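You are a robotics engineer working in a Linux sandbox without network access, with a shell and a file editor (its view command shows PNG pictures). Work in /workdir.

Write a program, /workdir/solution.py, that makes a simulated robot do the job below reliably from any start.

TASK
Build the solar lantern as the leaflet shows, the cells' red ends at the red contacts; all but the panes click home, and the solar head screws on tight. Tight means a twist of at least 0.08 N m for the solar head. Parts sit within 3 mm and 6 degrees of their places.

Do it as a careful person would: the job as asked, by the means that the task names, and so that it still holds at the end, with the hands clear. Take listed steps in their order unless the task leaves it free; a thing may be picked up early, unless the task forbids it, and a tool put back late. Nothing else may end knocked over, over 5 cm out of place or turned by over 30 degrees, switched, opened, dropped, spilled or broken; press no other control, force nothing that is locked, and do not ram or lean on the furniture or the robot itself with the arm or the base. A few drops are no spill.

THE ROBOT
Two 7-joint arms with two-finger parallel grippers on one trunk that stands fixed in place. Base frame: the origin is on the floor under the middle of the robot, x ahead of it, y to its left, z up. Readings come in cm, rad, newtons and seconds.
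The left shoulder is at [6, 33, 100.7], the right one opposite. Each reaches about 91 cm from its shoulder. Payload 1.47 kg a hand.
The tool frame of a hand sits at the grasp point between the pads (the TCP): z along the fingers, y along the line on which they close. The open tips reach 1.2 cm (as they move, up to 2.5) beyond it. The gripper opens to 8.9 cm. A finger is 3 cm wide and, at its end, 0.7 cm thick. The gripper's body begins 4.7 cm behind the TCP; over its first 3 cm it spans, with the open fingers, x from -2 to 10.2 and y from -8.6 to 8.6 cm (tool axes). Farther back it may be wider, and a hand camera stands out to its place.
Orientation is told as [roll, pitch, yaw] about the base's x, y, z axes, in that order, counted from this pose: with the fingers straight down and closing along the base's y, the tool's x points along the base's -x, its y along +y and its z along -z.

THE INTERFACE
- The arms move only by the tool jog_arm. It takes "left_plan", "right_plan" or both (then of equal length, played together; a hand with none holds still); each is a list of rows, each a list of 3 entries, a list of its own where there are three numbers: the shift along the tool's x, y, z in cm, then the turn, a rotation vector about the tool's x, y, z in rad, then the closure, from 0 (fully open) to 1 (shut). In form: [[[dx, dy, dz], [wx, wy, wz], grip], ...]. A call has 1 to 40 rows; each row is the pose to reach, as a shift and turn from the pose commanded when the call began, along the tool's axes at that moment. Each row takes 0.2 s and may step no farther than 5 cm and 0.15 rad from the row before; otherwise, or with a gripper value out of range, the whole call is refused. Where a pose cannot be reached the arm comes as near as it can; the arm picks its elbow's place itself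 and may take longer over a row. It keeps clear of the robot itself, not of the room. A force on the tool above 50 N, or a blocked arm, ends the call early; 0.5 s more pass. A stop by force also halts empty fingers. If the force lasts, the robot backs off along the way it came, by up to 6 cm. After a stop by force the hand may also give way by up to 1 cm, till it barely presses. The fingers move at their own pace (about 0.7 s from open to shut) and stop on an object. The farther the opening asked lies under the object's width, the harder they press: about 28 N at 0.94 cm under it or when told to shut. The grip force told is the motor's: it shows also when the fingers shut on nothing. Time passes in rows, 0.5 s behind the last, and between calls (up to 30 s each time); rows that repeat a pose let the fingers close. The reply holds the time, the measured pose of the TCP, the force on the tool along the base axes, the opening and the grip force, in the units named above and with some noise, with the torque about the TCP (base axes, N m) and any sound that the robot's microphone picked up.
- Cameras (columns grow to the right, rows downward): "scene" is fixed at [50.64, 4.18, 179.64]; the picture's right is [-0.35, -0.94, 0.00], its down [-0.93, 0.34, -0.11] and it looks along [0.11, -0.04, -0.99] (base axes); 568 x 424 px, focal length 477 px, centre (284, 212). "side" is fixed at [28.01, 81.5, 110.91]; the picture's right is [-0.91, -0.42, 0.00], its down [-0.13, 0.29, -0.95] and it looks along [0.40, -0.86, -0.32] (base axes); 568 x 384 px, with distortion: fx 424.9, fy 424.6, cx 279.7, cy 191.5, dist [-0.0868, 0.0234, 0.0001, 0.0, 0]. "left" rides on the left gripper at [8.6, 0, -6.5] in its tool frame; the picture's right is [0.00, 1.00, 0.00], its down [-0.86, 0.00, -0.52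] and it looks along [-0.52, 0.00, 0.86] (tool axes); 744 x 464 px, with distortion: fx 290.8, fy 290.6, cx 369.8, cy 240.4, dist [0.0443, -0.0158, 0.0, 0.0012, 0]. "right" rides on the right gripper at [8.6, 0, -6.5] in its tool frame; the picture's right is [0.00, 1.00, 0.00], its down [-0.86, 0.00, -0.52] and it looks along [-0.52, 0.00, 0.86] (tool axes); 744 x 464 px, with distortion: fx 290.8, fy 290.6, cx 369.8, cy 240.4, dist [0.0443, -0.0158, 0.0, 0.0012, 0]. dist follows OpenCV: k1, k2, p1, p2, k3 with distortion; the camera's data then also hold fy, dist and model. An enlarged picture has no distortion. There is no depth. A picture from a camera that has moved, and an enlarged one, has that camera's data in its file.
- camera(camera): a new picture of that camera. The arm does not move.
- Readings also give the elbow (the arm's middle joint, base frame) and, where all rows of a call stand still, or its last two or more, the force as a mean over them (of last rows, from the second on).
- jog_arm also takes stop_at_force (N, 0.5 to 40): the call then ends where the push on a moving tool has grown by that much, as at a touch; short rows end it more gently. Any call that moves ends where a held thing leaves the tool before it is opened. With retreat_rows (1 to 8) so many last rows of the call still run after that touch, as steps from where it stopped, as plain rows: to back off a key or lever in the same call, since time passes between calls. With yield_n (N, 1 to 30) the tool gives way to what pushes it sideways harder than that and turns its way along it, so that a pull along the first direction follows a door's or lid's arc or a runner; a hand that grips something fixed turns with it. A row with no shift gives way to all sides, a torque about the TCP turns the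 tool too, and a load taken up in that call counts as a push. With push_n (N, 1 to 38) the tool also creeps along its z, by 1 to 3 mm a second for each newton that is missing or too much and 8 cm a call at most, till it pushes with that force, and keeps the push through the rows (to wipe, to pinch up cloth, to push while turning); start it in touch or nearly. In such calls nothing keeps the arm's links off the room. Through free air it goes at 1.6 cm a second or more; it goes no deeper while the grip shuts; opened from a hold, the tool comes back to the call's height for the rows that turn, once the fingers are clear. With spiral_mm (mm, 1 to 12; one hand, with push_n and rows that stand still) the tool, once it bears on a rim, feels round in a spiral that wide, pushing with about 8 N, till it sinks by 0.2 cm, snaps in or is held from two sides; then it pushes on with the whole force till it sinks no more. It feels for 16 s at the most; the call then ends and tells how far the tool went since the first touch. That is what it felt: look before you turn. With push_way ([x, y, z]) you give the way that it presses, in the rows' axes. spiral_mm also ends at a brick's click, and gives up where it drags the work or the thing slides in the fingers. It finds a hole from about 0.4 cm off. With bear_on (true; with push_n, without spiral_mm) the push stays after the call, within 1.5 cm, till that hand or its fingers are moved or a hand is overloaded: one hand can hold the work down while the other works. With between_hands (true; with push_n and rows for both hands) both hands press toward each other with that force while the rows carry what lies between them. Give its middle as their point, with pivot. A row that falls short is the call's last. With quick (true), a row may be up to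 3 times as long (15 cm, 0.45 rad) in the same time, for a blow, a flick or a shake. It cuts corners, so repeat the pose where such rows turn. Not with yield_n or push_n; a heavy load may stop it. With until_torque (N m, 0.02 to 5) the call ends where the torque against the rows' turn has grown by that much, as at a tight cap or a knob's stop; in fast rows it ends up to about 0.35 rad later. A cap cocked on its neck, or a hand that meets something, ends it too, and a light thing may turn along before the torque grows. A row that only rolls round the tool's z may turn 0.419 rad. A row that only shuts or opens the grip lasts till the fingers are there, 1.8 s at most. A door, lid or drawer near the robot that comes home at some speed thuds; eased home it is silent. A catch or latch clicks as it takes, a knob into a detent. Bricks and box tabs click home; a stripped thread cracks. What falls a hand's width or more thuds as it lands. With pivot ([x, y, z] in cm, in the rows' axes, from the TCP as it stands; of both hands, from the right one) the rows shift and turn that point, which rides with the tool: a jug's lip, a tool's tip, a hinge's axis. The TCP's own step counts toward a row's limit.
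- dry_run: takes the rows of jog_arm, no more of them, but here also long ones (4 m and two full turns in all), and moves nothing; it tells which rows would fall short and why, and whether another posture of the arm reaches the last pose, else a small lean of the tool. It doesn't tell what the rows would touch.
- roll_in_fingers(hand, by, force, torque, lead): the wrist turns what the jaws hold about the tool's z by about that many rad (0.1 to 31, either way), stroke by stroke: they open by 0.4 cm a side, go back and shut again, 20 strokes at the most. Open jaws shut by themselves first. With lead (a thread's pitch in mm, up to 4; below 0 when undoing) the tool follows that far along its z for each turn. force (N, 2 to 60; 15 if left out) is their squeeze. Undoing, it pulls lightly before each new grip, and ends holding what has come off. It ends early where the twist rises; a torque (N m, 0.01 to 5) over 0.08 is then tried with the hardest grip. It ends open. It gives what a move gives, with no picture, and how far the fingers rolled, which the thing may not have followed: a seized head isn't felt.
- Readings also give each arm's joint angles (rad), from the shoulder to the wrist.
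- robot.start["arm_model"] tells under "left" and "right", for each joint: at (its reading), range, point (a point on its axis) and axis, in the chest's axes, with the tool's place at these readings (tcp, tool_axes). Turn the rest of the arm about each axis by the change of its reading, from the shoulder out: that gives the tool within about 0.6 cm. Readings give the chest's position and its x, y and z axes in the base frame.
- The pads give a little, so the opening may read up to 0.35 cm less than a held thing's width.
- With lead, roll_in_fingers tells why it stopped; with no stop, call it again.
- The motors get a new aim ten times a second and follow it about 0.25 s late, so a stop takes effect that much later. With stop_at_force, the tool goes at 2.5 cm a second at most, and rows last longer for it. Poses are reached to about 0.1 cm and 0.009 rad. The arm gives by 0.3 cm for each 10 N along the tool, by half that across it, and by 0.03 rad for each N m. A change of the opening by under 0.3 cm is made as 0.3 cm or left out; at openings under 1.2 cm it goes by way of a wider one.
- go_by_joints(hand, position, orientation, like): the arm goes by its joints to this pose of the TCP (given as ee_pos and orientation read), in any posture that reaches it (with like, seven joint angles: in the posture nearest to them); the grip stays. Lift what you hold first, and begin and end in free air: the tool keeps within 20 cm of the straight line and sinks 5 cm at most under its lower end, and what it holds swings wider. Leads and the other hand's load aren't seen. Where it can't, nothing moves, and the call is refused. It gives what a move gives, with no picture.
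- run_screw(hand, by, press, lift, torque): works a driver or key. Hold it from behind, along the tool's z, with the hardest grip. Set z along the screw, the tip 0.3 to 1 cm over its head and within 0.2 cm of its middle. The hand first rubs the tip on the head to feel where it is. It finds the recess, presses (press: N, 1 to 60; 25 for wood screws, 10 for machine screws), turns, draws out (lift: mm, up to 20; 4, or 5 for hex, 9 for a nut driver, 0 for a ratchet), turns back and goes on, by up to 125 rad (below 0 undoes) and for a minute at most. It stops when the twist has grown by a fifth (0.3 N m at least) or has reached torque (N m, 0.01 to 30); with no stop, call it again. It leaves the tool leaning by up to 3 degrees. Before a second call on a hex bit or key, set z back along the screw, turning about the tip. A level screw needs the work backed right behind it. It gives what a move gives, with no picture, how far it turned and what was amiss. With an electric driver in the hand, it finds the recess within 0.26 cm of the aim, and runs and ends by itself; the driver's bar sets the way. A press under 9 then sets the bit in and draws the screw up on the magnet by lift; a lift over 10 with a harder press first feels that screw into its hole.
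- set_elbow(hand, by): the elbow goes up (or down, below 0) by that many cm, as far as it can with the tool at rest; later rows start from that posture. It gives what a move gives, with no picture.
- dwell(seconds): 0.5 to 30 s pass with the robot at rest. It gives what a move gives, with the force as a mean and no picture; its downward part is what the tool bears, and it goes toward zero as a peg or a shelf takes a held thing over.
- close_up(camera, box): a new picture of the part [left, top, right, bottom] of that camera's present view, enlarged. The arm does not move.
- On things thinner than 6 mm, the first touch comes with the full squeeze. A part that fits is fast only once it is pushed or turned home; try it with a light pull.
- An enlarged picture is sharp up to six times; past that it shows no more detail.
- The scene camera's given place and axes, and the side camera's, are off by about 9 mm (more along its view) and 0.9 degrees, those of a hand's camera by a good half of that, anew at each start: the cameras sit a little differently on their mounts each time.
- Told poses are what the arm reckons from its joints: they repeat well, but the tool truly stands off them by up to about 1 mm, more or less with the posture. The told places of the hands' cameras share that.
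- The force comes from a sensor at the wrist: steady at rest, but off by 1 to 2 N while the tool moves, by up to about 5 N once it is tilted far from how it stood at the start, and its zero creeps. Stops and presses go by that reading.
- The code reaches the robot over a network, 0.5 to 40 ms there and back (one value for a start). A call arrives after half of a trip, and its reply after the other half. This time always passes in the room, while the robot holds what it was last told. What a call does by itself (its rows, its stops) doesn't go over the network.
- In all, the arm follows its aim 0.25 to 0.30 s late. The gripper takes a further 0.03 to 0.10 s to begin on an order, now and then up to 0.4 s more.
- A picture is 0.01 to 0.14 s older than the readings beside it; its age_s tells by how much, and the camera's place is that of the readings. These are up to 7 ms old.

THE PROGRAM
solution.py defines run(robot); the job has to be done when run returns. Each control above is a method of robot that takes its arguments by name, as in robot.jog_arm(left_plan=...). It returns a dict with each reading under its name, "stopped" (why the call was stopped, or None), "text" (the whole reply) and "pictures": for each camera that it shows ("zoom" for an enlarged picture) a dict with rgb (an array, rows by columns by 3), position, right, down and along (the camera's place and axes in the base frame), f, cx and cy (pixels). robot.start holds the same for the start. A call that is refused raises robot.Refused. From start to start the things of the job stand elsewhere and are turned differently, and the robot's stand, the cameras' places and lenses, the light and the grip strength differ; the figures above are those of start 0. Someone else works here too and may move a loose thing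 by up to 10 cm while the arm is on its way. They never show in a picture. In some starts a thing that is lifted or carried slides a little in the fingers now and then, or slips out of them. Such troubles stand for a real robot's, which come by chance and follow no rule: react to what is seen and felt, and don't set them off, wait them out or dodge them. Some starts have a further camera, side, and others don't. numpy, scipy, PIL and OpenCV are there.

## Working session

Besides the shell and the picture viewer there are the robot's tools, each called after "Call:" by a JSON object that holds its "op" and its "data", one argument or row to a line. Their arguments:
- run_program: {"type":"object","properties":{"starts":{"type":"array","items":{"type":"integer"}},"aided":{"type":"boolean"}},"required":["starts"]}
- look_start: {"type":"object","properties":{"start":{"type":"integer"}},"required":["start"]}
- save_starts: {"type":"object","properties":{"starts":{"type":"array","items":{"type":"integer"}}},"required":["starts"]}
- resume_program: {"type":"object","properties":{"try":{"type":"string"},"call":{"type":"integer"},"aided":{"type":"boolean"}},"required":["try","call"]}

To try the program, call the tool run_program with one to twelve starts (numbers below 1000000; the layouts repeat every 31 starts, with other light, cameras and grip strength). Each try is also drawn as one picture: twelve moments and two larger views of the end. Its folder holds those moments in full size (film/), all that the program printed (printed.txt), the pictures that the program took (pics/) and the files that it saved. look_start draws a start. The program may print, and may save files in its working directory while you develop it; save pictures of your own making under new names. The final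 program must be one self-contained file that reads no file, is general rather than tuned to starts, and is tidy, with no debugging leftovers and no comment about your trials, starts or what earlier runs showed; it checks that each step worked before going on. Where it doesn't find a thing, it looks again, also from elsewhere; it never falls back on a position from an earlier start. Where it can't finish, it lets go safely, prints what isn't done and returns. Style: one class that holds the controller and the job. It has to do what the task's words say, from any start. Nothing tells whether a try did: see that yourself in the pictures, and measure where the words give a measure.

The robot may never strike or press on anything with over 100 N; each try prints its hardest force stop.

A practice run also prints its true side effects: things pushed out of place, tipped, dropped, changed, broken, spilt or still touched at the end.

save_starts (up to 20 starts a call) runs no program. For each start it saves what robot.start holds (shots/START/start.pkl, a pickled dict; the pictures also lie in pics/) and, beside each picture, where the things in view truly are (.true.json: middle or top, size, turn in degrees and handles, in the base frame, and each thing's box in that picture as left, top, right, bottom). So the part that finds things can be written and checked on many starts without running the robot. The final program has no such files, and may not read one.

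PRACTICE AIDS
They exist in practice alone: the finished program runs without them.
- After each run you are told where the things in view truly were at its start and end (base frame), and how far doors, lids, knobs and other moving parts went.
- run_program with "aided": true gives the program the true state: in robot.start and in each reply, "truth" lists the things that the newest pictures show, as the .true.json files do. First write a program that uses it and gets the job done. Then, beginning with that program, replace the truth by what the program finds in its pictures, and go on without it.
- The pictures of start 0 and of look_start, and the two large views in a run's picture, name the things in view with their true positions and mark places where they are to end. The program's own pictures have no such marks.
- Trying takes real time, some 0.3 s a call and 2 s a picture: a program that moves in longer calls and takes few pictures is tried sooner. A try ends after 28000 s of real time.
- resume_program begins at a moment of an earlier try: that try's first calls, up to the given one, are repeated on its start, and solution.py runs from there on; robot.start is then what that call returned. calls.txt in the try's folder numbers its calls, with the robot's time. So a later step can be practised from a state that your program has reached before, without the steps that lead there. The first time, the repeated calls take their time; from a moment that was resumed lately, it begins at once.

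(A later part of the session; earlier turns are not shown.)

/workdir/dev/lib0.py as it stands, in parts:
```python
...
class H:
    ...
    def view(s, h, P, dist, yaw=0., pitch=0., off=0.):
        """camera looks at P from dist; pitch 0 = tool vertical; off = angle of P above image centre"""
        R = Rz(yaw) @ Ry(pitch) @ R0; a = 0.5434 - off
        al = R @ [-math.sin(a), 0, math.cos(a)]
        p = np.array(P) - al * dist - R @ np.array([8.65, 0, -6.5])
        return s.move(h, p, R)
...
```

```bash
cd /workdir; cut -c1-250 runs/005_start8/printed.txt | head -40; ls runs/005_start8/pics | grep png | tr '\n' ' '; python3 mont.py 5 3 4 7 9 11 13 -g 0.7
```

```text
left goj [ 45.  25. 105.] err [-0.01  0.   -0.05] [-0.001 -0.002  0.006] q [ 0.2  -0.27  0.    2.09  0.    1.33  0.2 ] [0.141, -0.278, 0.051, 2.089, 0.016, 1.326, 0.192] [2.99, 33.21, 130.3] None 3.8
clock: 3.8
left_ee_pos: [44.99, 25.0, 104.95]
left_orientation: [0.001, 0.002, -3.136]
left_ft_force: [0.1, 0.1, -0.2]
left_ft_torque: [-0.02, 0.01, 0.0]
left_grip_width: 8.87
left_grasp_force: 0.1
left_joint angles: [0.141, -0.278, 0.051, 2.089, 0.016, 1.326, 0.192]
left_elbow: [2.99, 33.21, 130.3]
right_ee_pos: [37.59, -27.06, 106.38]
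right_orientation: [0.0, 0.0, -0.002]
right_ft_force: [0.0, 0.0, 0.1]
right_ft_torque: [0.0, -0.01, 0.0]
right_grip_width: 8.87
right_grasp_force: 0.1
right_joint angles: [-0.962, -0.855, 0.744, 2.22, 0.538, 1.616, 2.752]
right_elbow: [-2.31, -14.91, 122.81]
chest position: [-0.01, -0.0, 100.7]
chest axes: [[1.0, 0.0, 0.0], [0.0, 1.0, 0.0], [0.0, 0.0, 1.0]]
right goj [ 45. -25. 105.] err [0.   0.01 0.02] [-0.     0.002  0.002] q [-0.14 -0.29  0.3   2.09  0.09  1.33  0.12] [-0.166, -0.29, 0.319, 2.082, 0.093, 1.337, 0.117] [2.67, -30.79, 130.21] None 7.5
[{'name': 'lantern base', 'centre': [58.5, -1.7, 75.8], 'size': [12.8, 12.8, 3.6], 'yaw': -93.0, 'tilt': 0, 'foot_top_z': [74.0, 77.6]}]
right goj [49.91 -1.7  87.3 ] err [-0.01 -0.    0.03] [-0.002  0.005 -0.004] q [0.62 0.33 0.   1.9  0.   0.92 0.62] [0.607, 0.333, 0.012, 1.892, -0.003, 0.922, 0.625] [17.92, -24.61, 126.7] None 9.1
right goj [61.23 -1.7  88.13] err [0.01 0.02 0.02] [ 0.002  0.003 -0.004] q [0.52 0.64 0.   1.39 0.   1.11 0.52] [0.52, 0.644, -0.007, 1.382, 0.007, 1.119, 0.515] [24.89, -22.22, 121.0] None 10.5
right goj [58.5  -4.43 88.13] err [-0.01  0.03 -0.03] [ 0.    -0.002  0.   ] q [0.5  0.51 0.   1.6  0.   1.03 2.07] [0.517, 0.506, -0.021, 1.606, 0.01, 1.028, 2.063] [22.4, -23.8, 123.81] None 13.0
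right goj [58.5   1.03 88.13] err [0.   0.03 0.04] [-0.    -0.002 -0.   ] q [ 0.58  0.61  0.    1.45  0.    1.09 -1.  ] [0.562, 0.606, 0.017, 1.445, -0.012, 1.089, -0.988] [23.71, -21.71, 121.79] None 17.2
right goj [55.77 -1.7  88.13] err [-0.04 -0.05  0.02] [ 0.     0.    -0.002] q [ 0.56  0.47  0.    1.65  0.    1.01 -2.58] [0.522, 0.471, 0.047, 1.658, -0.026, 1.011, -2.562] [21.5, -23.78, 124.39] None 19.7
right goj [61.72 -4.92 86.9 ] err [-0.04 -0.01  0.01] [ 0.001 -0.001 -0.002] q [0.47 0.61 0.   1.47 0.   1.06 1.25] [0.476, 0.611, -0.014, 1.477, 0.01, 1.054, 1.248] [24.8, -23.4, 121.68] None 24.8
right goj [ 49.62 -27.3   95.1 ] err [-0.04 -0.05  0.04] [0.002 0.003 0.002] q [ 0.13 -0.08  0.    2.18  0.    1.04  0.13] [0.175, -0.08, -0.044, 2.176, -0.002, 1.049, 0.129] [8.9, -32.7, 130.3] None 26.9
right goj [ 58.2  -33.13  97.07] err [ 0.    0.02 -0.03] [-0.002 -0.     0.   ] q [-0.    0.17  0.    1.82  0.    1.15  1.57] [0.01, 0.171, -0.012, 1.82, 0.0, 1.148, 1.567] [16.2, -32.99, 128.7] None 29.3
right goj [ 58.2  -21.47  97.07] err [-0.06  0.04 -0.03] [ 0.002 -0.002 -0.   ] q [ 0.22  0.21  0.    1.76  0.    1.16 -1.35] [0.134, 0.211, 0.091, 1.77, -0.021, 1.159, -1.339] [17.1, -31.01, 128.21] None 33.4
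right goj [ 37.9 -16.5  94.1] err [-0.04  0.05 -0.02] [-0.002 -0.002 -0.002] q [ 0.48 -0.34  0.    2.46  0.    1.02  0.48] [0.485, -0.346, -0.005, 2.466, -0.005, 1.019, 0.485] [1.59, -35.3, 130.0] None 36.2
right goj [ 46.64 -16.5   94.65] err [ 0.   -0.01 -0.05] [-0.002  0.002 -0.001] q [ 0.39 -0.08  0.    2.19  0.    1.03  0.39] [0.442, -0.077, -0.056, 2.19, -0.005, 1.031, 0.391] [8.8, -32.0, 130.3] None 37.3
right goj [ 46.5  -16.36  94.65] err [0.02 0.01 0.04] [ 0.002 -0.003  0.004] q [ 0.39 -0.08  0.    2.19  0.    1.03 -1.18] [0.485, -0.084, -0.094, 2.196, -0.009, 1.026, -1.178] [8.6, -32.18, 130.29] None 39.8
right goj [ 45. -28. 105.] err [-0.03  0.02 -0.01] [-0.    -0.002 -0.002] q [-0.22 -0.31  0.3   2.1   0.09  1.34  0.04] [-0.202, -0.307, 0.284, 2.103, 0.087, 1.333, 0.051] [2.3, -30.69, 130.2] None 42.0
left goj [36.62 -2.2  88.4 ] err [ 0.02  0.07 -0.01] [ 0.    -0.002  0.004] q [0.86 0.09 0.   2.18 0.   0.87 0.86] [0.819, 0.093, 0.035, 2.185, -0.005, 0.862, 0.86] [11.28, 27.1, 129.4] None 44.2
left goj [47.93 -2.2  87.23] err [-0.12 -0.02  0.02] [-0.002 -0.002  0.004] q [0.7  0.36 0.   1.86 0.   0.92 0.7 ] [0.714, 0.353, -0.014, 1.868, 0.005, 0.922, 0.7] [17.39, 23.21, 126.39] None 46.2
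left goj [38.92 19.   88.7 ] err [ 0.04 -0.05  0.04] [-0.    -0.001 -0.001] q [ 0.4  -0.26  0.    2.56  0.    0.84  0.4 ] [0.41, -0.264, -0.007, 2.56, -0.002, 0.843, 0.405] [3.69, 34.0, 130.39] None 48.5
left goj [50.23 19.   87.53] err [-0.06  0.    0.01] [ 0.     0.    -0.001] q [0.31 0.1  0.   2.2  0.   0.84 0.31] [0.358, 0.098, -0.052, 2.206, 0.007, 0.838, 0.302] [13.6, 30.4, 129.41] None 50.5
left goj [61.13 15.3  94.5 ] err [-0.04  0.01 -0.04] [ 0.     0.    -0.001] q [0.31 0.38 0.   1.6  0.   1.16 0.31] [0.347, 0.382, -0.044, 1.606, 0.019, 1.155, 0.298] [20.89, 27.79, 125.9] None 52.0
000_left.png 000_right.png 000_scene.png 000_side.png 004_side.png 005_zoom.png 006_scene.png 008_zoom.png 010_zoom.png 013_zoom.png 015_zoom.png 018_zoom.png 021_zoom.png 023_zoom.png 025_zoom.png 028_zoom.png 030_zoom.png 032_zoom.png 035_zoom.png 038_zoom.png 041_zoom.png 043_zoom.png 045_zoom.png 048_zoom.png 050_zoom.png 052_zoom.png Traceback (most recent call last):
  File "/workdir/mont.py", line 18, in <module>
    mont([sorted(glob.glob(f'{d}/pics/{int(i):03d}_*.png'))[0] for i in a.ids],a.o,a.c,a.f,a.s,gamma=a.g)
          ~~~~~~~~~~~~~~~~~~~~~~~~~~~~~~~~~~~~~~~~~~~~~~~~~^^^
IndexError: list index out of range
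```

View /workdir/view/m.png

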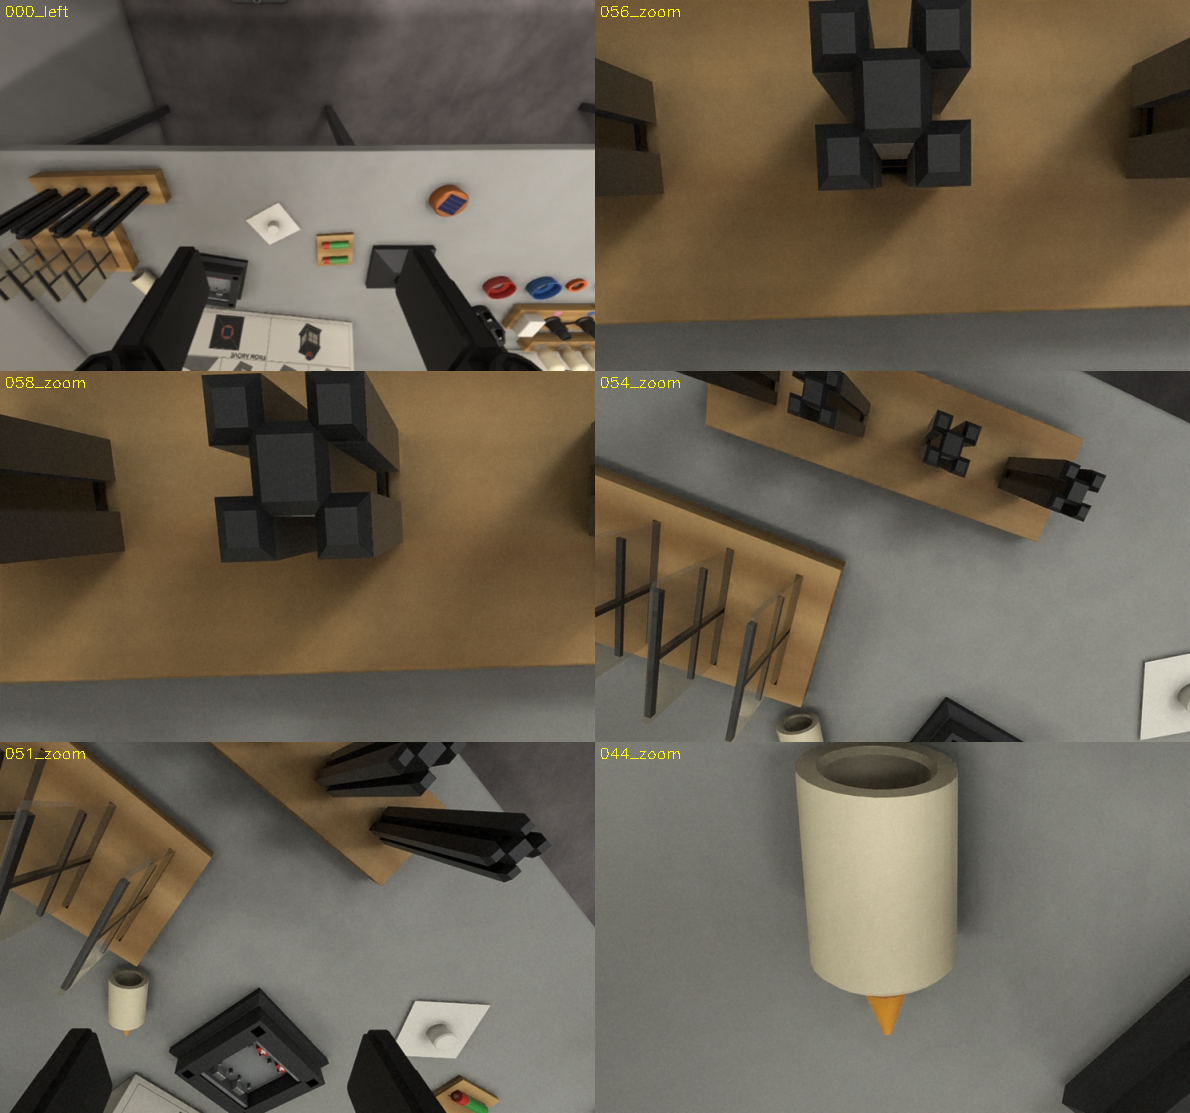

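```bash
cd /workdir; python3 mont.py 5 8 10 13 15 18 21 -g 0.7; python3 mont.py 5 5 23 25 28 32 35 -g 0.7 -o view/m2.png;  python3 mont.py 5 41 43 45 48 50 52 -g 0.7 -o view/m3.png -s 0.8
```

```text
(no output)
```

View /workdir/view/m.png

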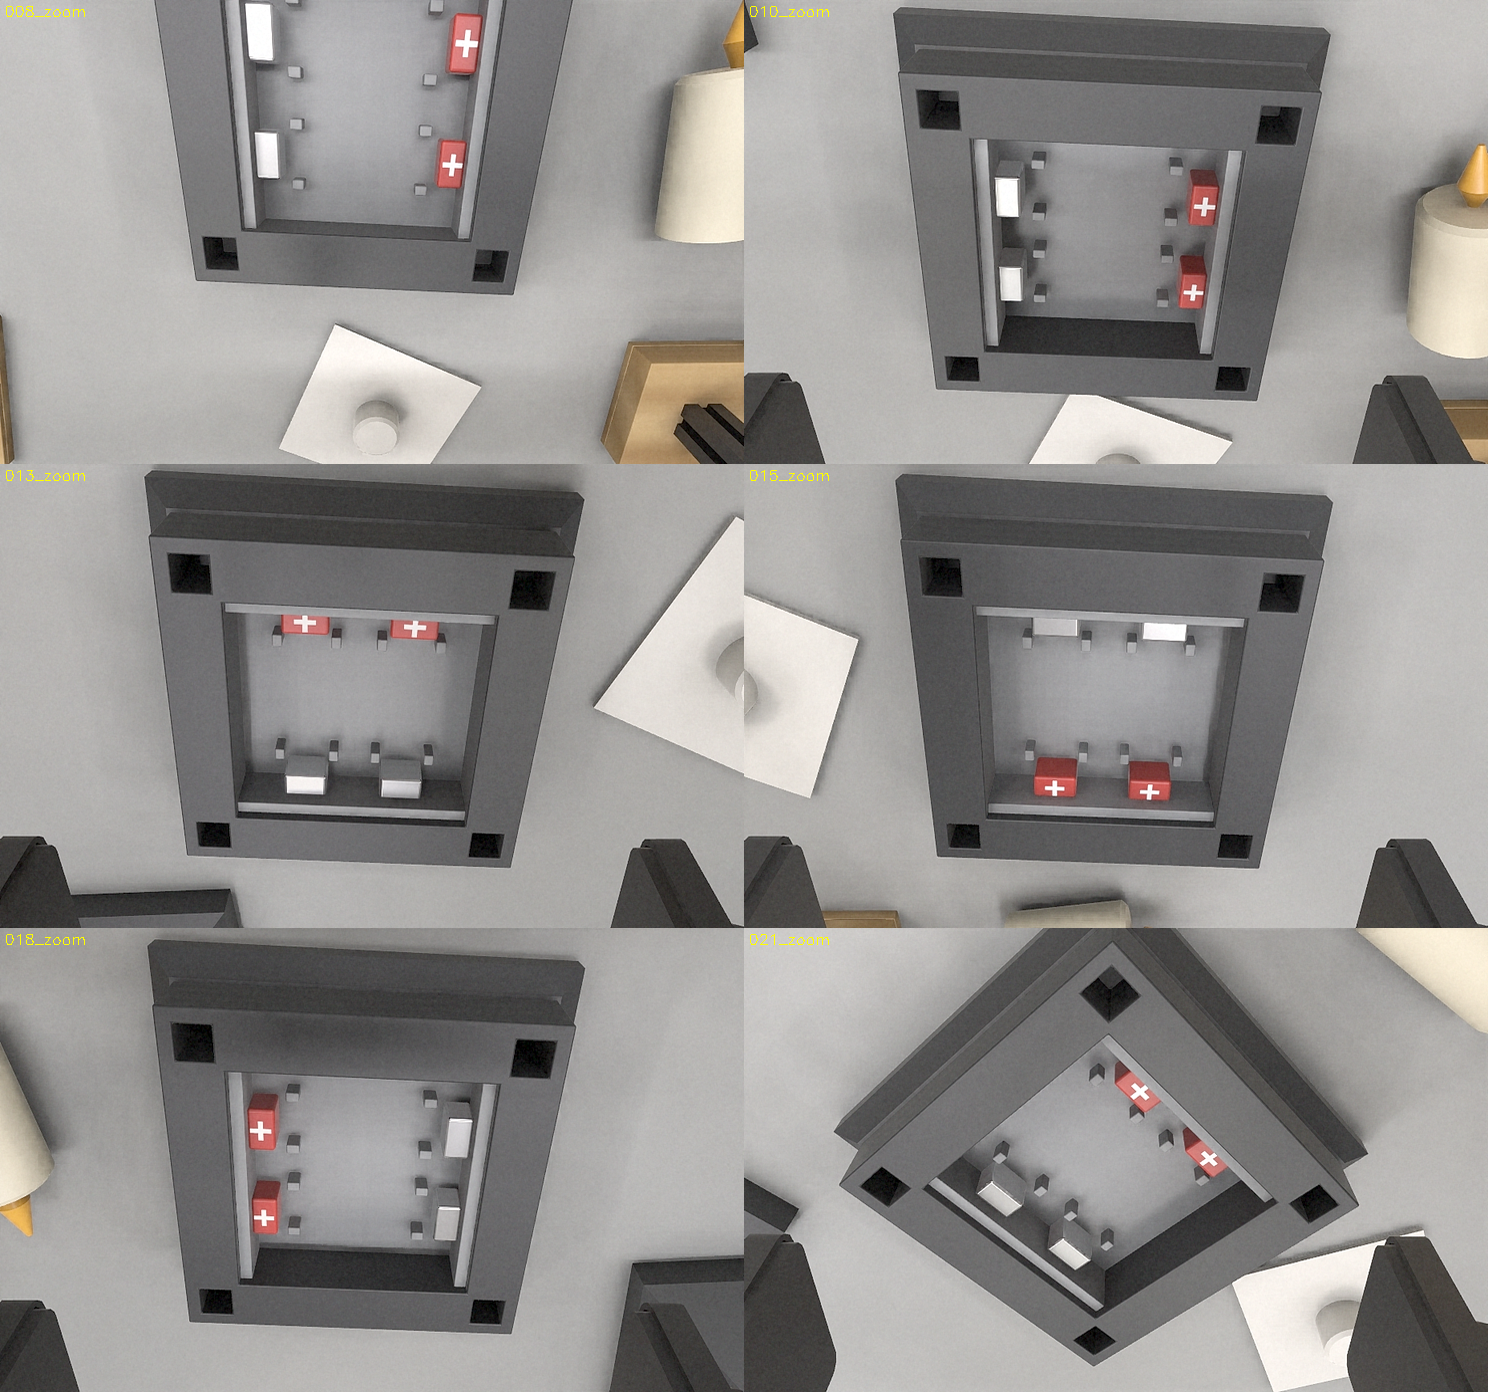

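View /workdir/view/m2.png

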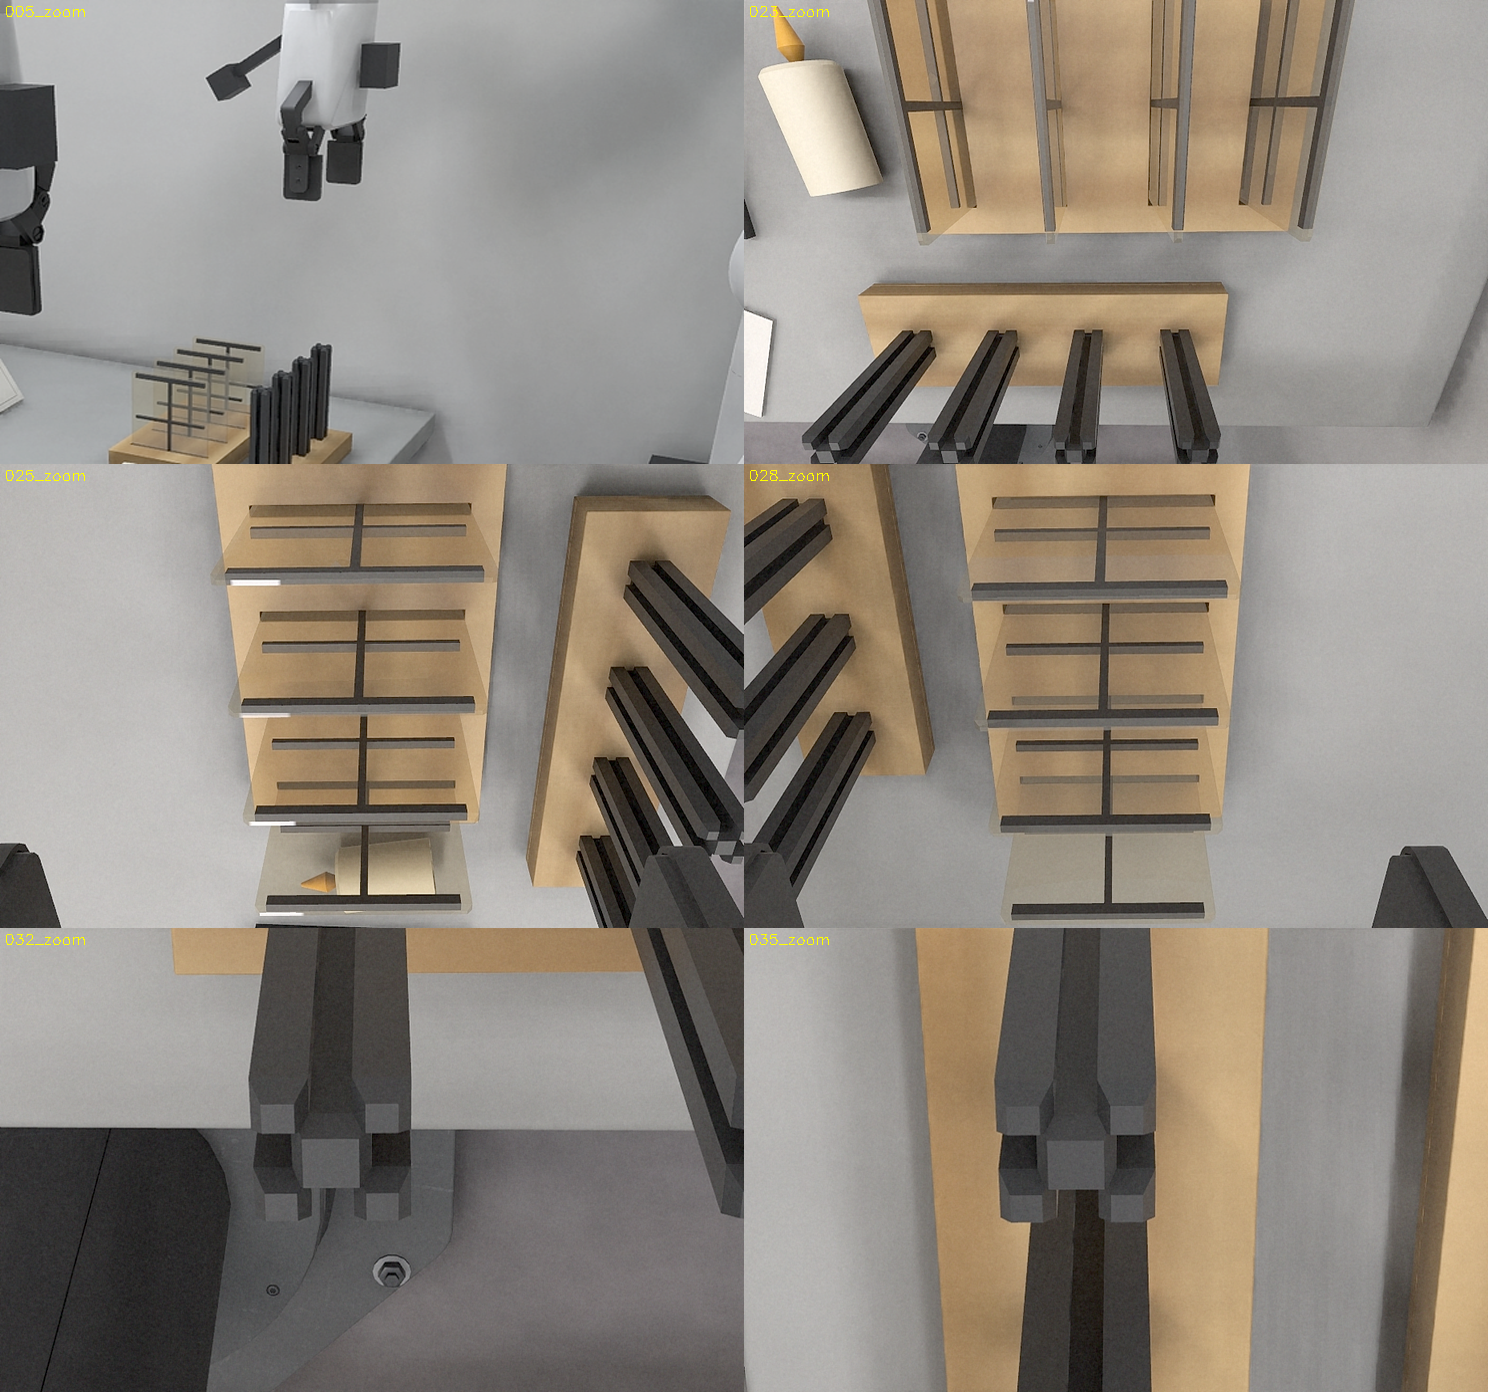

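View /workdir/view/m3.png

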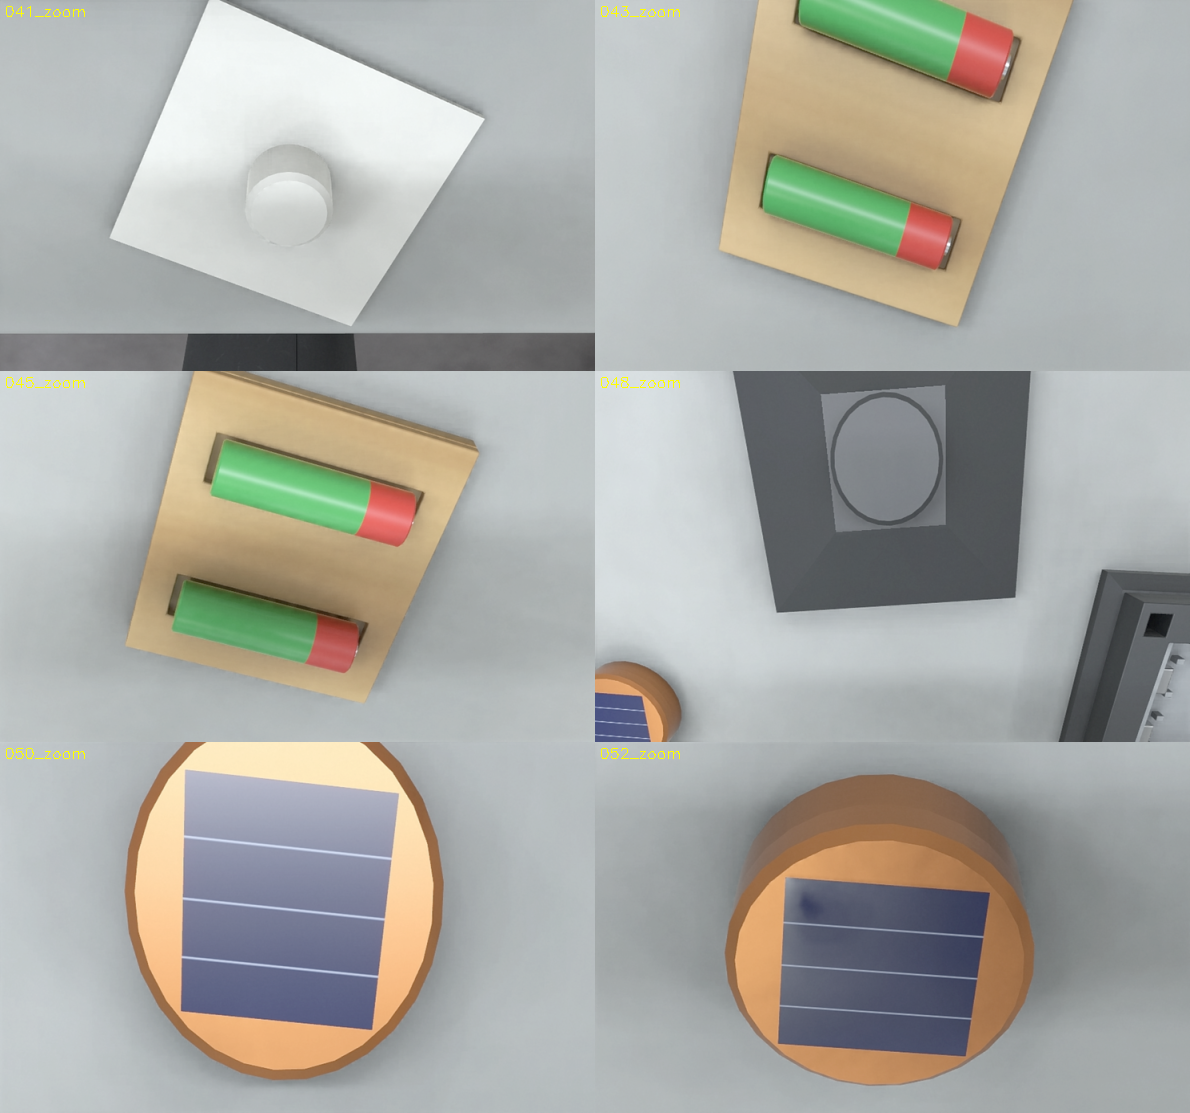

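```bash
cd /workdir; cat > dev/meas.py <<'E'
import json, glob, numpy as np, cv2
def load(run, i):
    d=sorted(glob.glob(f'/workdir/runs/{int(run):03d}_*'))[0]
    f=sorted(glob.glob(f'{d}/pics/{int(i):03d}_*.png'))[0]
    p=json.load(open(f[:-3]+'json')); p={k:(np.array(v) if isinstance(v,list) else v) for k,v in p.items()}
    p['rgb']=cv2.imread(f)[...,::-1].copy(); return p
def ray(p,u,v): return p['along']+p['right']*(u-p['cx'])/p['f']+p['down']*(v-p['cy'])/p['f']
def onz(p,u,v,z):
    d=ray(p,u,v); return p['position']+d*(z-p['position'][2])/d[2]
def tri(obs):
    A=np.zeros((3,3)); b=np.zeros(3)
    for p,u,v in obs:
        d=ray(p,u,v); d/=np.linalg.norm(d); M=np.eye(3)-np.outer(d,d); A+=M; b+=M@p['position']
    return np.linalg.solve(A,b)
E
cat > /tmp/a.py <<'E'
import sys; sys.path.insert(0,'/workdir/dev')
from meas import *
from scipy.optimize import least_squares
from scipy.spatial.transform import Rotation as Rot
np.set_printoptions(precision=3,suppress=True)
P={i:load(5,i) for i in (10,13,15,18,21)}
for i,p in P.items(): print(i,p['position'],p['right'],p['along'],p['f'],p['cx'],p['cy'])
C={10:[(155,72),(577,94),(512,400),(192,388)],13:[(149,72),(574,93),(510,403),(187,391)],15:[(158,76),(579,96),(515,404),(194,392)],18:[(152,77),(575,98),(512,406),(189,394)]}
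for i,c in C.items():
    Q=np.array([onz(P[i],u,v,77.6) for u,v in c]); print(i,Q.mean(0),np.linalg.norm(Q-np.roll(Q,1,0),axis=1))
p=P[13]
for n,(u,v,z) in dict(a=(149,72,77.6),b=(574,93,77.6),h1=(167,88,77.6),h2=(211,90,77.6),h3=(171,130,77.6),h4=(555,108,77.6),w1=(222,139,77.6),w2=(497,153,77.6),w3=(238,352,77.6),w4=(466,361,77.6)).items(): print(n,onz(p,u,v,z))
E
python3 /tmp/a.py
```

```text
10 [69.96 -1.8  94.68] [-0.003 -1.    -0.002] [-0.52   0.003 -0.854] 677.7 372.1 232.8
13 [ 58.55 -13.09  94.68] [-1.     0.    -0.003] [ 0.002  0.517 -0.856] 681.1 373.3 231.7
15 [58.56  9.64 94.73] [ 1.    -0.     0.002] [ 0.002 -0.517 -0.856] 681.1 374.4 231.7
18 [47.17 -1.82 94.7 ] [0.001 1.    0.001] [ 0.519 -0.    -0.855] 681.1 372.1 231.7
21 [ 67.84 -11.15  93.44] [-0.709 -0.705 -0.003] [-0.363  0.369 -0.856] 678.6 374.4 166.1
10 [58.586 -1.349 77.6  ] [11.105 10.988 11.066 11.047]
13 [59.137 -1.704 77.6  ] [11.168 11.008 11.149 11.097]
15 [58.215 -1.835 77.6  ] [11.114 10.965 11.152 11.066]
18 [58.748 -2.265 77.6  ] [11.198 11.019 11.201 11.162]
a [64.355 -7.553 77.6  ]
b [53.361 -7.    77.6  ]
h1 [63.96  -7.127 77.6  ]
h2 [62.821 -7.074 77.6  ]
h3 [64.035 -5.956 77.6  ]
h4 [53.799 -6.588 77.6  ]
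w1 [62.693 -5.696 77.6  ]
w2 [55.207 -5.29  77.6  ]
w3 [63.035  1.852 77.6  ]
w4 [55.527  2.226 77.6  ]
```

```bash
cd /workdir; mkdir -p src; cat > src/a_geom.py <<'E'
"""Builds the solar lantern: cells, cover, candle, posts, panes, roof, solar head.

Lengths are in cm and angles in rad; a pose is a 4 x 4 matrix. Each part has a wire model that is
fitted to the edges in the hand cameras' pictures: before it is taken, while it is held and once it is in place.
"""
import itertools
import math
from types import SimpleNamespace

import cv2
import numpy as np
from scipy import ndimage, optimize, spatial
from scipy.spatial.transform import Rotation

PI = math.pi


# ------------------------------------------------------------------ poses

def shift(x=0.0, y=0.0, z=0.0):
    pose = np.eye(4)
    pose[:3, 3] = x, y, z
    return pose


def turn(x=0.0, y=0.0, z=0.0):
    pose = np.eye(4)
    pose[:3, :3] = cv2.Rodrigues(np.array([x, y, z], float))[0]
    return pose


def step(six):
    """The pose of a shift and a rotation vector."""
    return shift(*six[:3]) @ turn(*six[3:])


def six_of(pose):
    return np.r_[pose[:3, 3], Rotation.from_matrix(pose[:3, :3]).as_rotvec()]


def inverse(pose):
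    return np.linalg.inv(pose)


def carry(pose, points):
    return np.asarray(points, float) @ pose[:3, :3].T + pose[:3, 3]


def heading(pose, axis=0):
    return math.atan2(pose[1, axis], pose[0, axis])


def wrap(angle, period=2 * PI):
    return (angle + period / 2) % period - period / 2


def unit(vectors):
    return vectors / np.maximum(np.linalg.norm(vectors, axis=-1, keepdims=True), 1e-9)


# ------------------------------------------------------------------ wire models

def block(rings, x=0.0, y=0.0):
    """Corners of a convex solid with rectangular rings (half x, half y, z) round (x, y)."""
    return np.array([(x + i * a, y + j * b, z) for a, b, z in rings for i, j in ((1, 1), (-1, 1), (-1, -1), (1, -1))])


def box(half_x, half_y, bottom, top, x=0.0, y=0.0):
    return block([(half_x, half_y, bottom), (half_x, half_y, top)], x, y)


def lathe(rings, sides=40):
    """Corners of a convex solid with round rings (radius, z)."""
    angles = np.arange(sides) * 2 * PI / sides
    return np.array([(r * math.cos(a), r * math.sin(a), z) for r, z in rings for a in angles])


def planes_of(corners):
    planes = spatial.ConvexHull(corners).equations
    return planes[np.unique(planes.round(4) + 0.0, axis=0, return_index=True)[1]]


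def inside(solids, points, margin=0.0):
    hit = np.zeros(len(points), bool)
    for planes in solids:
        hit |= (points @ planes[:, :3].T + planes[:, 3]).max(1) < margin
    return hit


def wire_model(solids, lines=(), hollows=(), spacing=0.2):
    """Points along the edges of a union of convex solids, along lines drawn on it and round its hollows.

    Each edge point is a row: place, direction, and the normals of the two faces that meet there.
    """
    hulls = [planes_of(corners) for corners in solids]

    def along(start, end, first, second):
        count = max(1, round(np.linalg.norm(end - start) / spacing))
        return [np.r_[start + (end - start) * (k + 0.5) / count, unit(end - start), first, second] for k in range(count)]

    rows = []
    for corners in list(solids) + list(hollows):
        planes = planes_of(corners)
        touching = np.abs(corners @ planes[:, :3].T + planes[:, 3]) < 1e-4
        for i, j in np.argwhere(np.triu(touching.T.astype(int) @ touching, 1) >= 2):
            ends = corners[touching[:, i] & touching[:, j]]
            rows += along(ends[0], ends[-1], planes[i, :3], planes[j, :3])
    rows = np.array(rows)
    across = np.cross(rows[:, 3:6], rows[:, 6:9])
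    filled = sum(inside(hulls, rows[:, :3] + 0.02 * (math.cos(a) * rows[:, 6:9] + math.sin(a) * across), 1e-5).astype(int)
                 for a in (np.arange(16) + 0.5) * PI / 8)
    rounded = (rows[:, 6:9] * rows[:, 9:12]).sum(1) > 0.985
    keep = (filled < 16) & ((filled != 8) | rounded)
    drawn = [row for loop in lines for a, b in zip(loop[:-1], loop[1:]) for row in along(a, b, np.zeros(3), np.zeros(3))]
    return SimpleNamespace(edges=np.vstack([rows[keep]] + drawn), rounded=np.r_[rounded[keep], np.zeros(len(drawn), bool)],
                           solids=hulls, corners=np.vstack(solids))


def closed(points):
    return np.vstack([points, points[:1]])


def hidden(solids, points, eye):
    """Which points lie behind the solids, seen from the eye."""
    covered = np.zeros(len(points), bool)
    start = points + 0.04 * unit(eye - points)
    for planes in solids:
        near = start @ planes[:, :3].T + planes[:, 3] + 0.004
        far = planes[:, :3] @ eye + planes[:, 3] + 0.004
        with np.errstate(divide='ignore', invalid='ignore'):
            crossing = near / (near - far)
        enters = np.where(near > 0, np.where(far > 0, 2.0, crossing), 0.0).max(1)
        leaves = np.where((near <= 0) & (far > 0), crossing, 1.0).min(1)
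        covered |= enters < leaves
    return covered


# ------------------------------------------------------------------ fitting a model to a picture

def project(view, points):
    """Pixels and depths of points in the base frame."""
    local = carry(inverse(view.pose), points)
    depth = np.maximum(local[..., 2], 0.5)
    return view.centre + view.focal * local[..., :2] / depth[..., None], depth


def on_level(view, pixels, z):
    """Where the rays through the pixels meet a level plane."""
    slopes = (np.asarray(pixels, float) - view.centre) / view.focal
    rays = np.concatenate([slopes, np.ones_like(slopes[..., :1])], -1) @ view.pose[:3, :3].T
    return view.pose[:3, 3] + rays * (z - view.pose[2, 3]) / np.minimum(rays[..., 2:], -1e-3)


def seen_edges(view, model, pose, blockers=()):
    """The edge points of the model that the picture shows; blockers are pairs of solids and their pose."""
    eye = carry(inverse(pose), view.pose[:3, 3])
    edges = model.edges
    first, second = (((eye - edges[:, :3]) * edges[:, k:k + 3]).sum(1) >= 0 for k in (6, 9))
    edges = edges[np.where(model.rounded, first != second, first | second)]
    pixels, depth = project(view, carry(pose, edges[:, :3]))
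    edges = edges[(pixels > 3).all(1) & (pixels < np.array(view.image.shape[1::-1]) - 4).all(1) & (depth > 1)]
    for solids, place in [(model.solids, pose), *blockers]:
        back = inverse(place)
        edges = edges[~hidden(solids, carry(back @ pose, edges[:, :3]), carry(back, view.pose[:3, 3]))]
    return edges


def edge_profiles(view, edges, pose, reach):
    """For each edge point: the contrast across the edge, within reach pixels of it, how far a small step of the
    model moves the edge there, and the pixels to a cm."""
    pixels, depth = project(view, carry(pose, edges[:, :3]))
    tangent = unit(project(view, carry(pose, edges[:, :3] + 0.01 * edges[:, 3:6]))[0] - pixels)
    normal = tangent[:, ::-1] * (1, -1)
    slopes = np.stack([((project(view, carry(pose @ step(e * 1e-4), edges[:, :3]))[0] - pixels) * normal).sum(1) / 1e-4
                       for e in np.eye(6)], 1)
    grid = (pixels[:, None] + np.arange(-reach - 1, reach + 2)[:, None] * normal[:, None]).astype(np.float32)
    colours = sum(cv2.remap(view.image, grid + (k * tangent[:, None]).astype(np.float32), None, cv2.INTER_LINEAR,
                            borderMode=cv2.BORDER_REPLICATE) for k in (-3, -1.5, 0, 1.5, 3)) / 5
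    change = np.sqrt(((colours[:, 2:] - colours[:, :-2]) ** 2).mean(2))
    level = colours[:, 1:-1].mean(2)
    return change, 1.5 + 0.035 * level, slopes, view.focal / depth


def rough_fit(view, model, pose, spread, blockers=()):
    """The pose within the spread (a step in the model's axes) under whose edges the picture has most contrast."""
    spread = np.asarray(spread, float)
    trials = np.random.default_rng(0).uniform(-1, 1, (2500, 6))
    trials[0] = 0
    for share in (1.0, 0.4, 0.16):
        edges = seen_edges(view, model, pose, blockers)
        if len(edges) < 12:
            break
        edges = edges[::1 + len(edges) // 500]
        slopes = edge_profiles(view, edges, pose, 1)[2]
        span = np.abs(slopes) @ spread * share
        reach = int(min(np.percentile(span, 90), 150)) + 3
        change, faint, slopes, _ = edge_profiles(view, edges, pose, reach)
        strength = change ** 2 / (change ** 2 + (1.5 * faint) ** 2)
        blur = max(1.0, np.median(span) / 14)
        strength = ndimage.gaussian_filter1d(ndimage.maximum_filter1d(strength, 2 * int(blur) - 1, axis=1), blur, axis=1)
        offsets = np.clip(np.rint(trials * spread * share @ slopes.T).astype(int) + reach, 0, 2 * reach)
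        scores = strength[np.arange(len(edges)), offsets].mean(1)
        pose = pose @ step(trials[scores.argmax()] * spread * share)
    return pose


def edge_errors(view, edges, pose, tolerance):
    """How far (pixels) the picture's edge lies from each edge point, with weights, slopes and pixels to a cm."""
    scale = view.focal / project(view, carry(pose, edges[:, :3]))[1]
    width = np.maximum(tolerance * scale, 0.9)
    reach = int(2.5 * width.max()) + 2
    change, faint, slopes, scale = edge_profiles(view, edges, pose, reach)
    left, middle, right = change[:, :-2], change[:, 1:-1], change[:, 2:]
    clear = middle ** 2 / (middle ** 2 + faint[:, 1:-1] ** 2)
    place = np.arange(1 - reach, reach) + 0.5 * (right - left) / np.maximum(2 * middle - left - right, 1e-3)
    merit = np.where((middle > left) & (middle >= right), clear ** 2 * np.exp(-0.5 * (place / width[:, None]) ** 2), 0)
    rows, best = np.arange(len(edges)), merit.argmax(1)
    return np.where(merit[rows, best] > 0, place[rows, best], 0), merit[rows, best], slopes, scale


def fine_fit(views, model, pose, prior, sigma, blockers=()):
    """Least squares on the edges in some pictures, with a prior pose and its sigmas in the model's axes.

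    Gives the pose and the share of the model's visible edges that the pictures bear out.
    """
    stiffness = 1 / np.asarray(sigma, float) ** 2
    support = 0.0
    for k, tolerance in enumerate((0.1, 0.07, 0.05, 0.035, 0.025, 0.02, 0.02, 0.02)):
        if k % 3 == 0:
            shown = [seen_edges(view, model, pose, [*blockers, *view.blockers]) for view in views]
        parts = [edge_errors(view, edges, pose, tolerance) for view, edges in zip(views, shown) if len(edges)]
        if sum(len(part[0]) for part in parts) < 12:
            return pose, 0.0
        errors, merit, slopes, scale = (np.concatenate(column) for column in zip(*parts))
        weights = merit / (1.5 ** 2 + (0.04 * scale) ** 2)
        normal = (slopes.T * weights) @ slopes + np.diag(stiffness)
        pose = pose @ step(np.linalg.solve(normal, (slopes.T * weights) @ errors + stiffness * six_of(inverse(pose) @ prior)))
        support = float((merit > 0.3).mean())
    return pose, support
E
cat > dev/vis.py <<'E'
import sys, glob, json, pickle
sys.path.insert(0,'/workdir/dev')
import os
for f in sorted(glob.glob('/workdir/src/[ab]_*.py')): exec(compile(open(f).read(), f, 'exec'))
from meas import load
np.set_printoptions(precision=3,suppress=True,linewidth=180)
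def mkview(p, fix=np.eye(4)):
    T=np.eye(4); U,_,V=np.linalg.svd(np.c_[p['right'],p['down'],p['along']]); T[:3,:3]=U@V; T[:3,3]=p['position']
    return SimpleNamespace(told=T,pose=T@fix,focal=p['f'],centre=np.array([p['cx'],p['cy']]),rgb=p['rgb'],image=cv2.GaussianBlur(p['rgb'].astype(np.float32),(0,0),0.7),blockers=[])
def overlay(view, items, up=2, gamma=0.6, blockers=()):
    im=np.clip(255*(view.rgb[...,::-1]/255.)**gamma,0,255).astype(np.uint8)
    im=cv2.resize(im,None,fx=up,fy=up,interpolation=cv2.INTER_CUBIC)
    for model,pose in items:
        e=seen_edges(view,model,pose,[*blockers,*view.blockers])
        if not len(e): continue
        err,merit,_,_=edge_errors(view,e,pose,0.02)
        for (u,v),m in zip(project(view,carry(pose,e[:,:3]))[0],merit):
            cv2.circle(im,(int(((u+.5)*up-.5)*16),int(((v+.5)*up-.5)*16)),14 if up>1 else 8,(0,255,0) if m>0.3 else (0,0,255),-1,cv2.LINE_AA,4)
    return im
E
cat > dev/mbase.py <<'E'
from vis import *
def base(top=5.6,well=3.8,hole=4.6,hh=0.575,floor=1.0,ledge=3.5,lz=3.3,cx0=2.6,cx1=3.4,cy=1.6,ch=0.7,cz=2.2,gx=2.1,gy=0.95,gh=0.15,gz=1.6,foot=6.4,fz=1.0,fr=5.8,frz=1.6, hz=2.2):
    S=[block([(foot,foot,0),(foot,foot,fz-0.01)]) if False else box(foot,foot,0,min(fz,floor))]
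    for k in range(4):
        Q=turn(z=k*PI/2)
        a,b=hole-hh,hole+hh
        def bx(x0,x1,y0,y1,z0,z1): return carry(Q,box((x1-x0)/2,(y1-y0)/2,z0,z1,(x0+x1)/2,(y0+y1)/2))
        S+=[bx(well,top,-a,a,0,3.6),bx(b,top,-top,top,0,3.6),bx(a,b,a,b,0,hz)]
    for s in (1,-1):
        S.append(box((well-ledge)/2,well,floor,lz,s*(well+ledge)/2))
        for t in (1,-1):
            S.append(box((cx1-cx0)/2,ch,floor,cz,s*(cx0+cx1)/2,t*cy))
            for u in (1,-1): S.append(box(gh,gh,floor,gz,s*gx,t*cy+u*gy))
    return wire_model(S)
if __name__=='__main__':
    M=base(); print(len(M.edges))
    import time
    out=[]
    for i in (10,13,15,18,21):
        v=mkview(load(5,i)); T0=shift(58.5,-1.7,74)@turn(z=np.radians(-93))
        t=time.time(); T=rough_fit(v,M,T0,[1,1,.4,.02,.02,.05]); t1=time.time()
        T,s=fine_fit([v],M,T,T0,[1,1,1,.1,.1,.1]); print(i,six_of(T),s,t1-t,time.time()-t1)
        out.append(overlay(v,[(M,T)]))
    cv2.imwrite('/workdir/view/m.png',np.hstack([out[0][:,250:1250],out[2][:,250:1250]]))
E
cd dev; python3 mbase.py
```

```text
2104
10 [58.484 -1.332 73.796  0.001  0.002 -1.622] 0.6564065855404438 0.15283632278442383 0.09931159019470215
13 [59.147 -1.629 73.833 -0.     0.003 -1.621] 0.7190402476780186 0.12275338172912598 0.09294581413269043
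15 [58.191 -1.93  73.795 -0.001 -0.003 -1.622] 0.6738962044926413 0.14399099349975586 0.09239792823791504
18 [58.82  -2.27  73.827  0.005 -0.001 -1.622] 0.6396848137535817 0.11976957321166992 0.09842848777770996
21 [58.899 -1.349 73.817 -0.001 -0.003 -1.621] 0.7354260089686099 0.13096904754638672 0.10009145736694336
```

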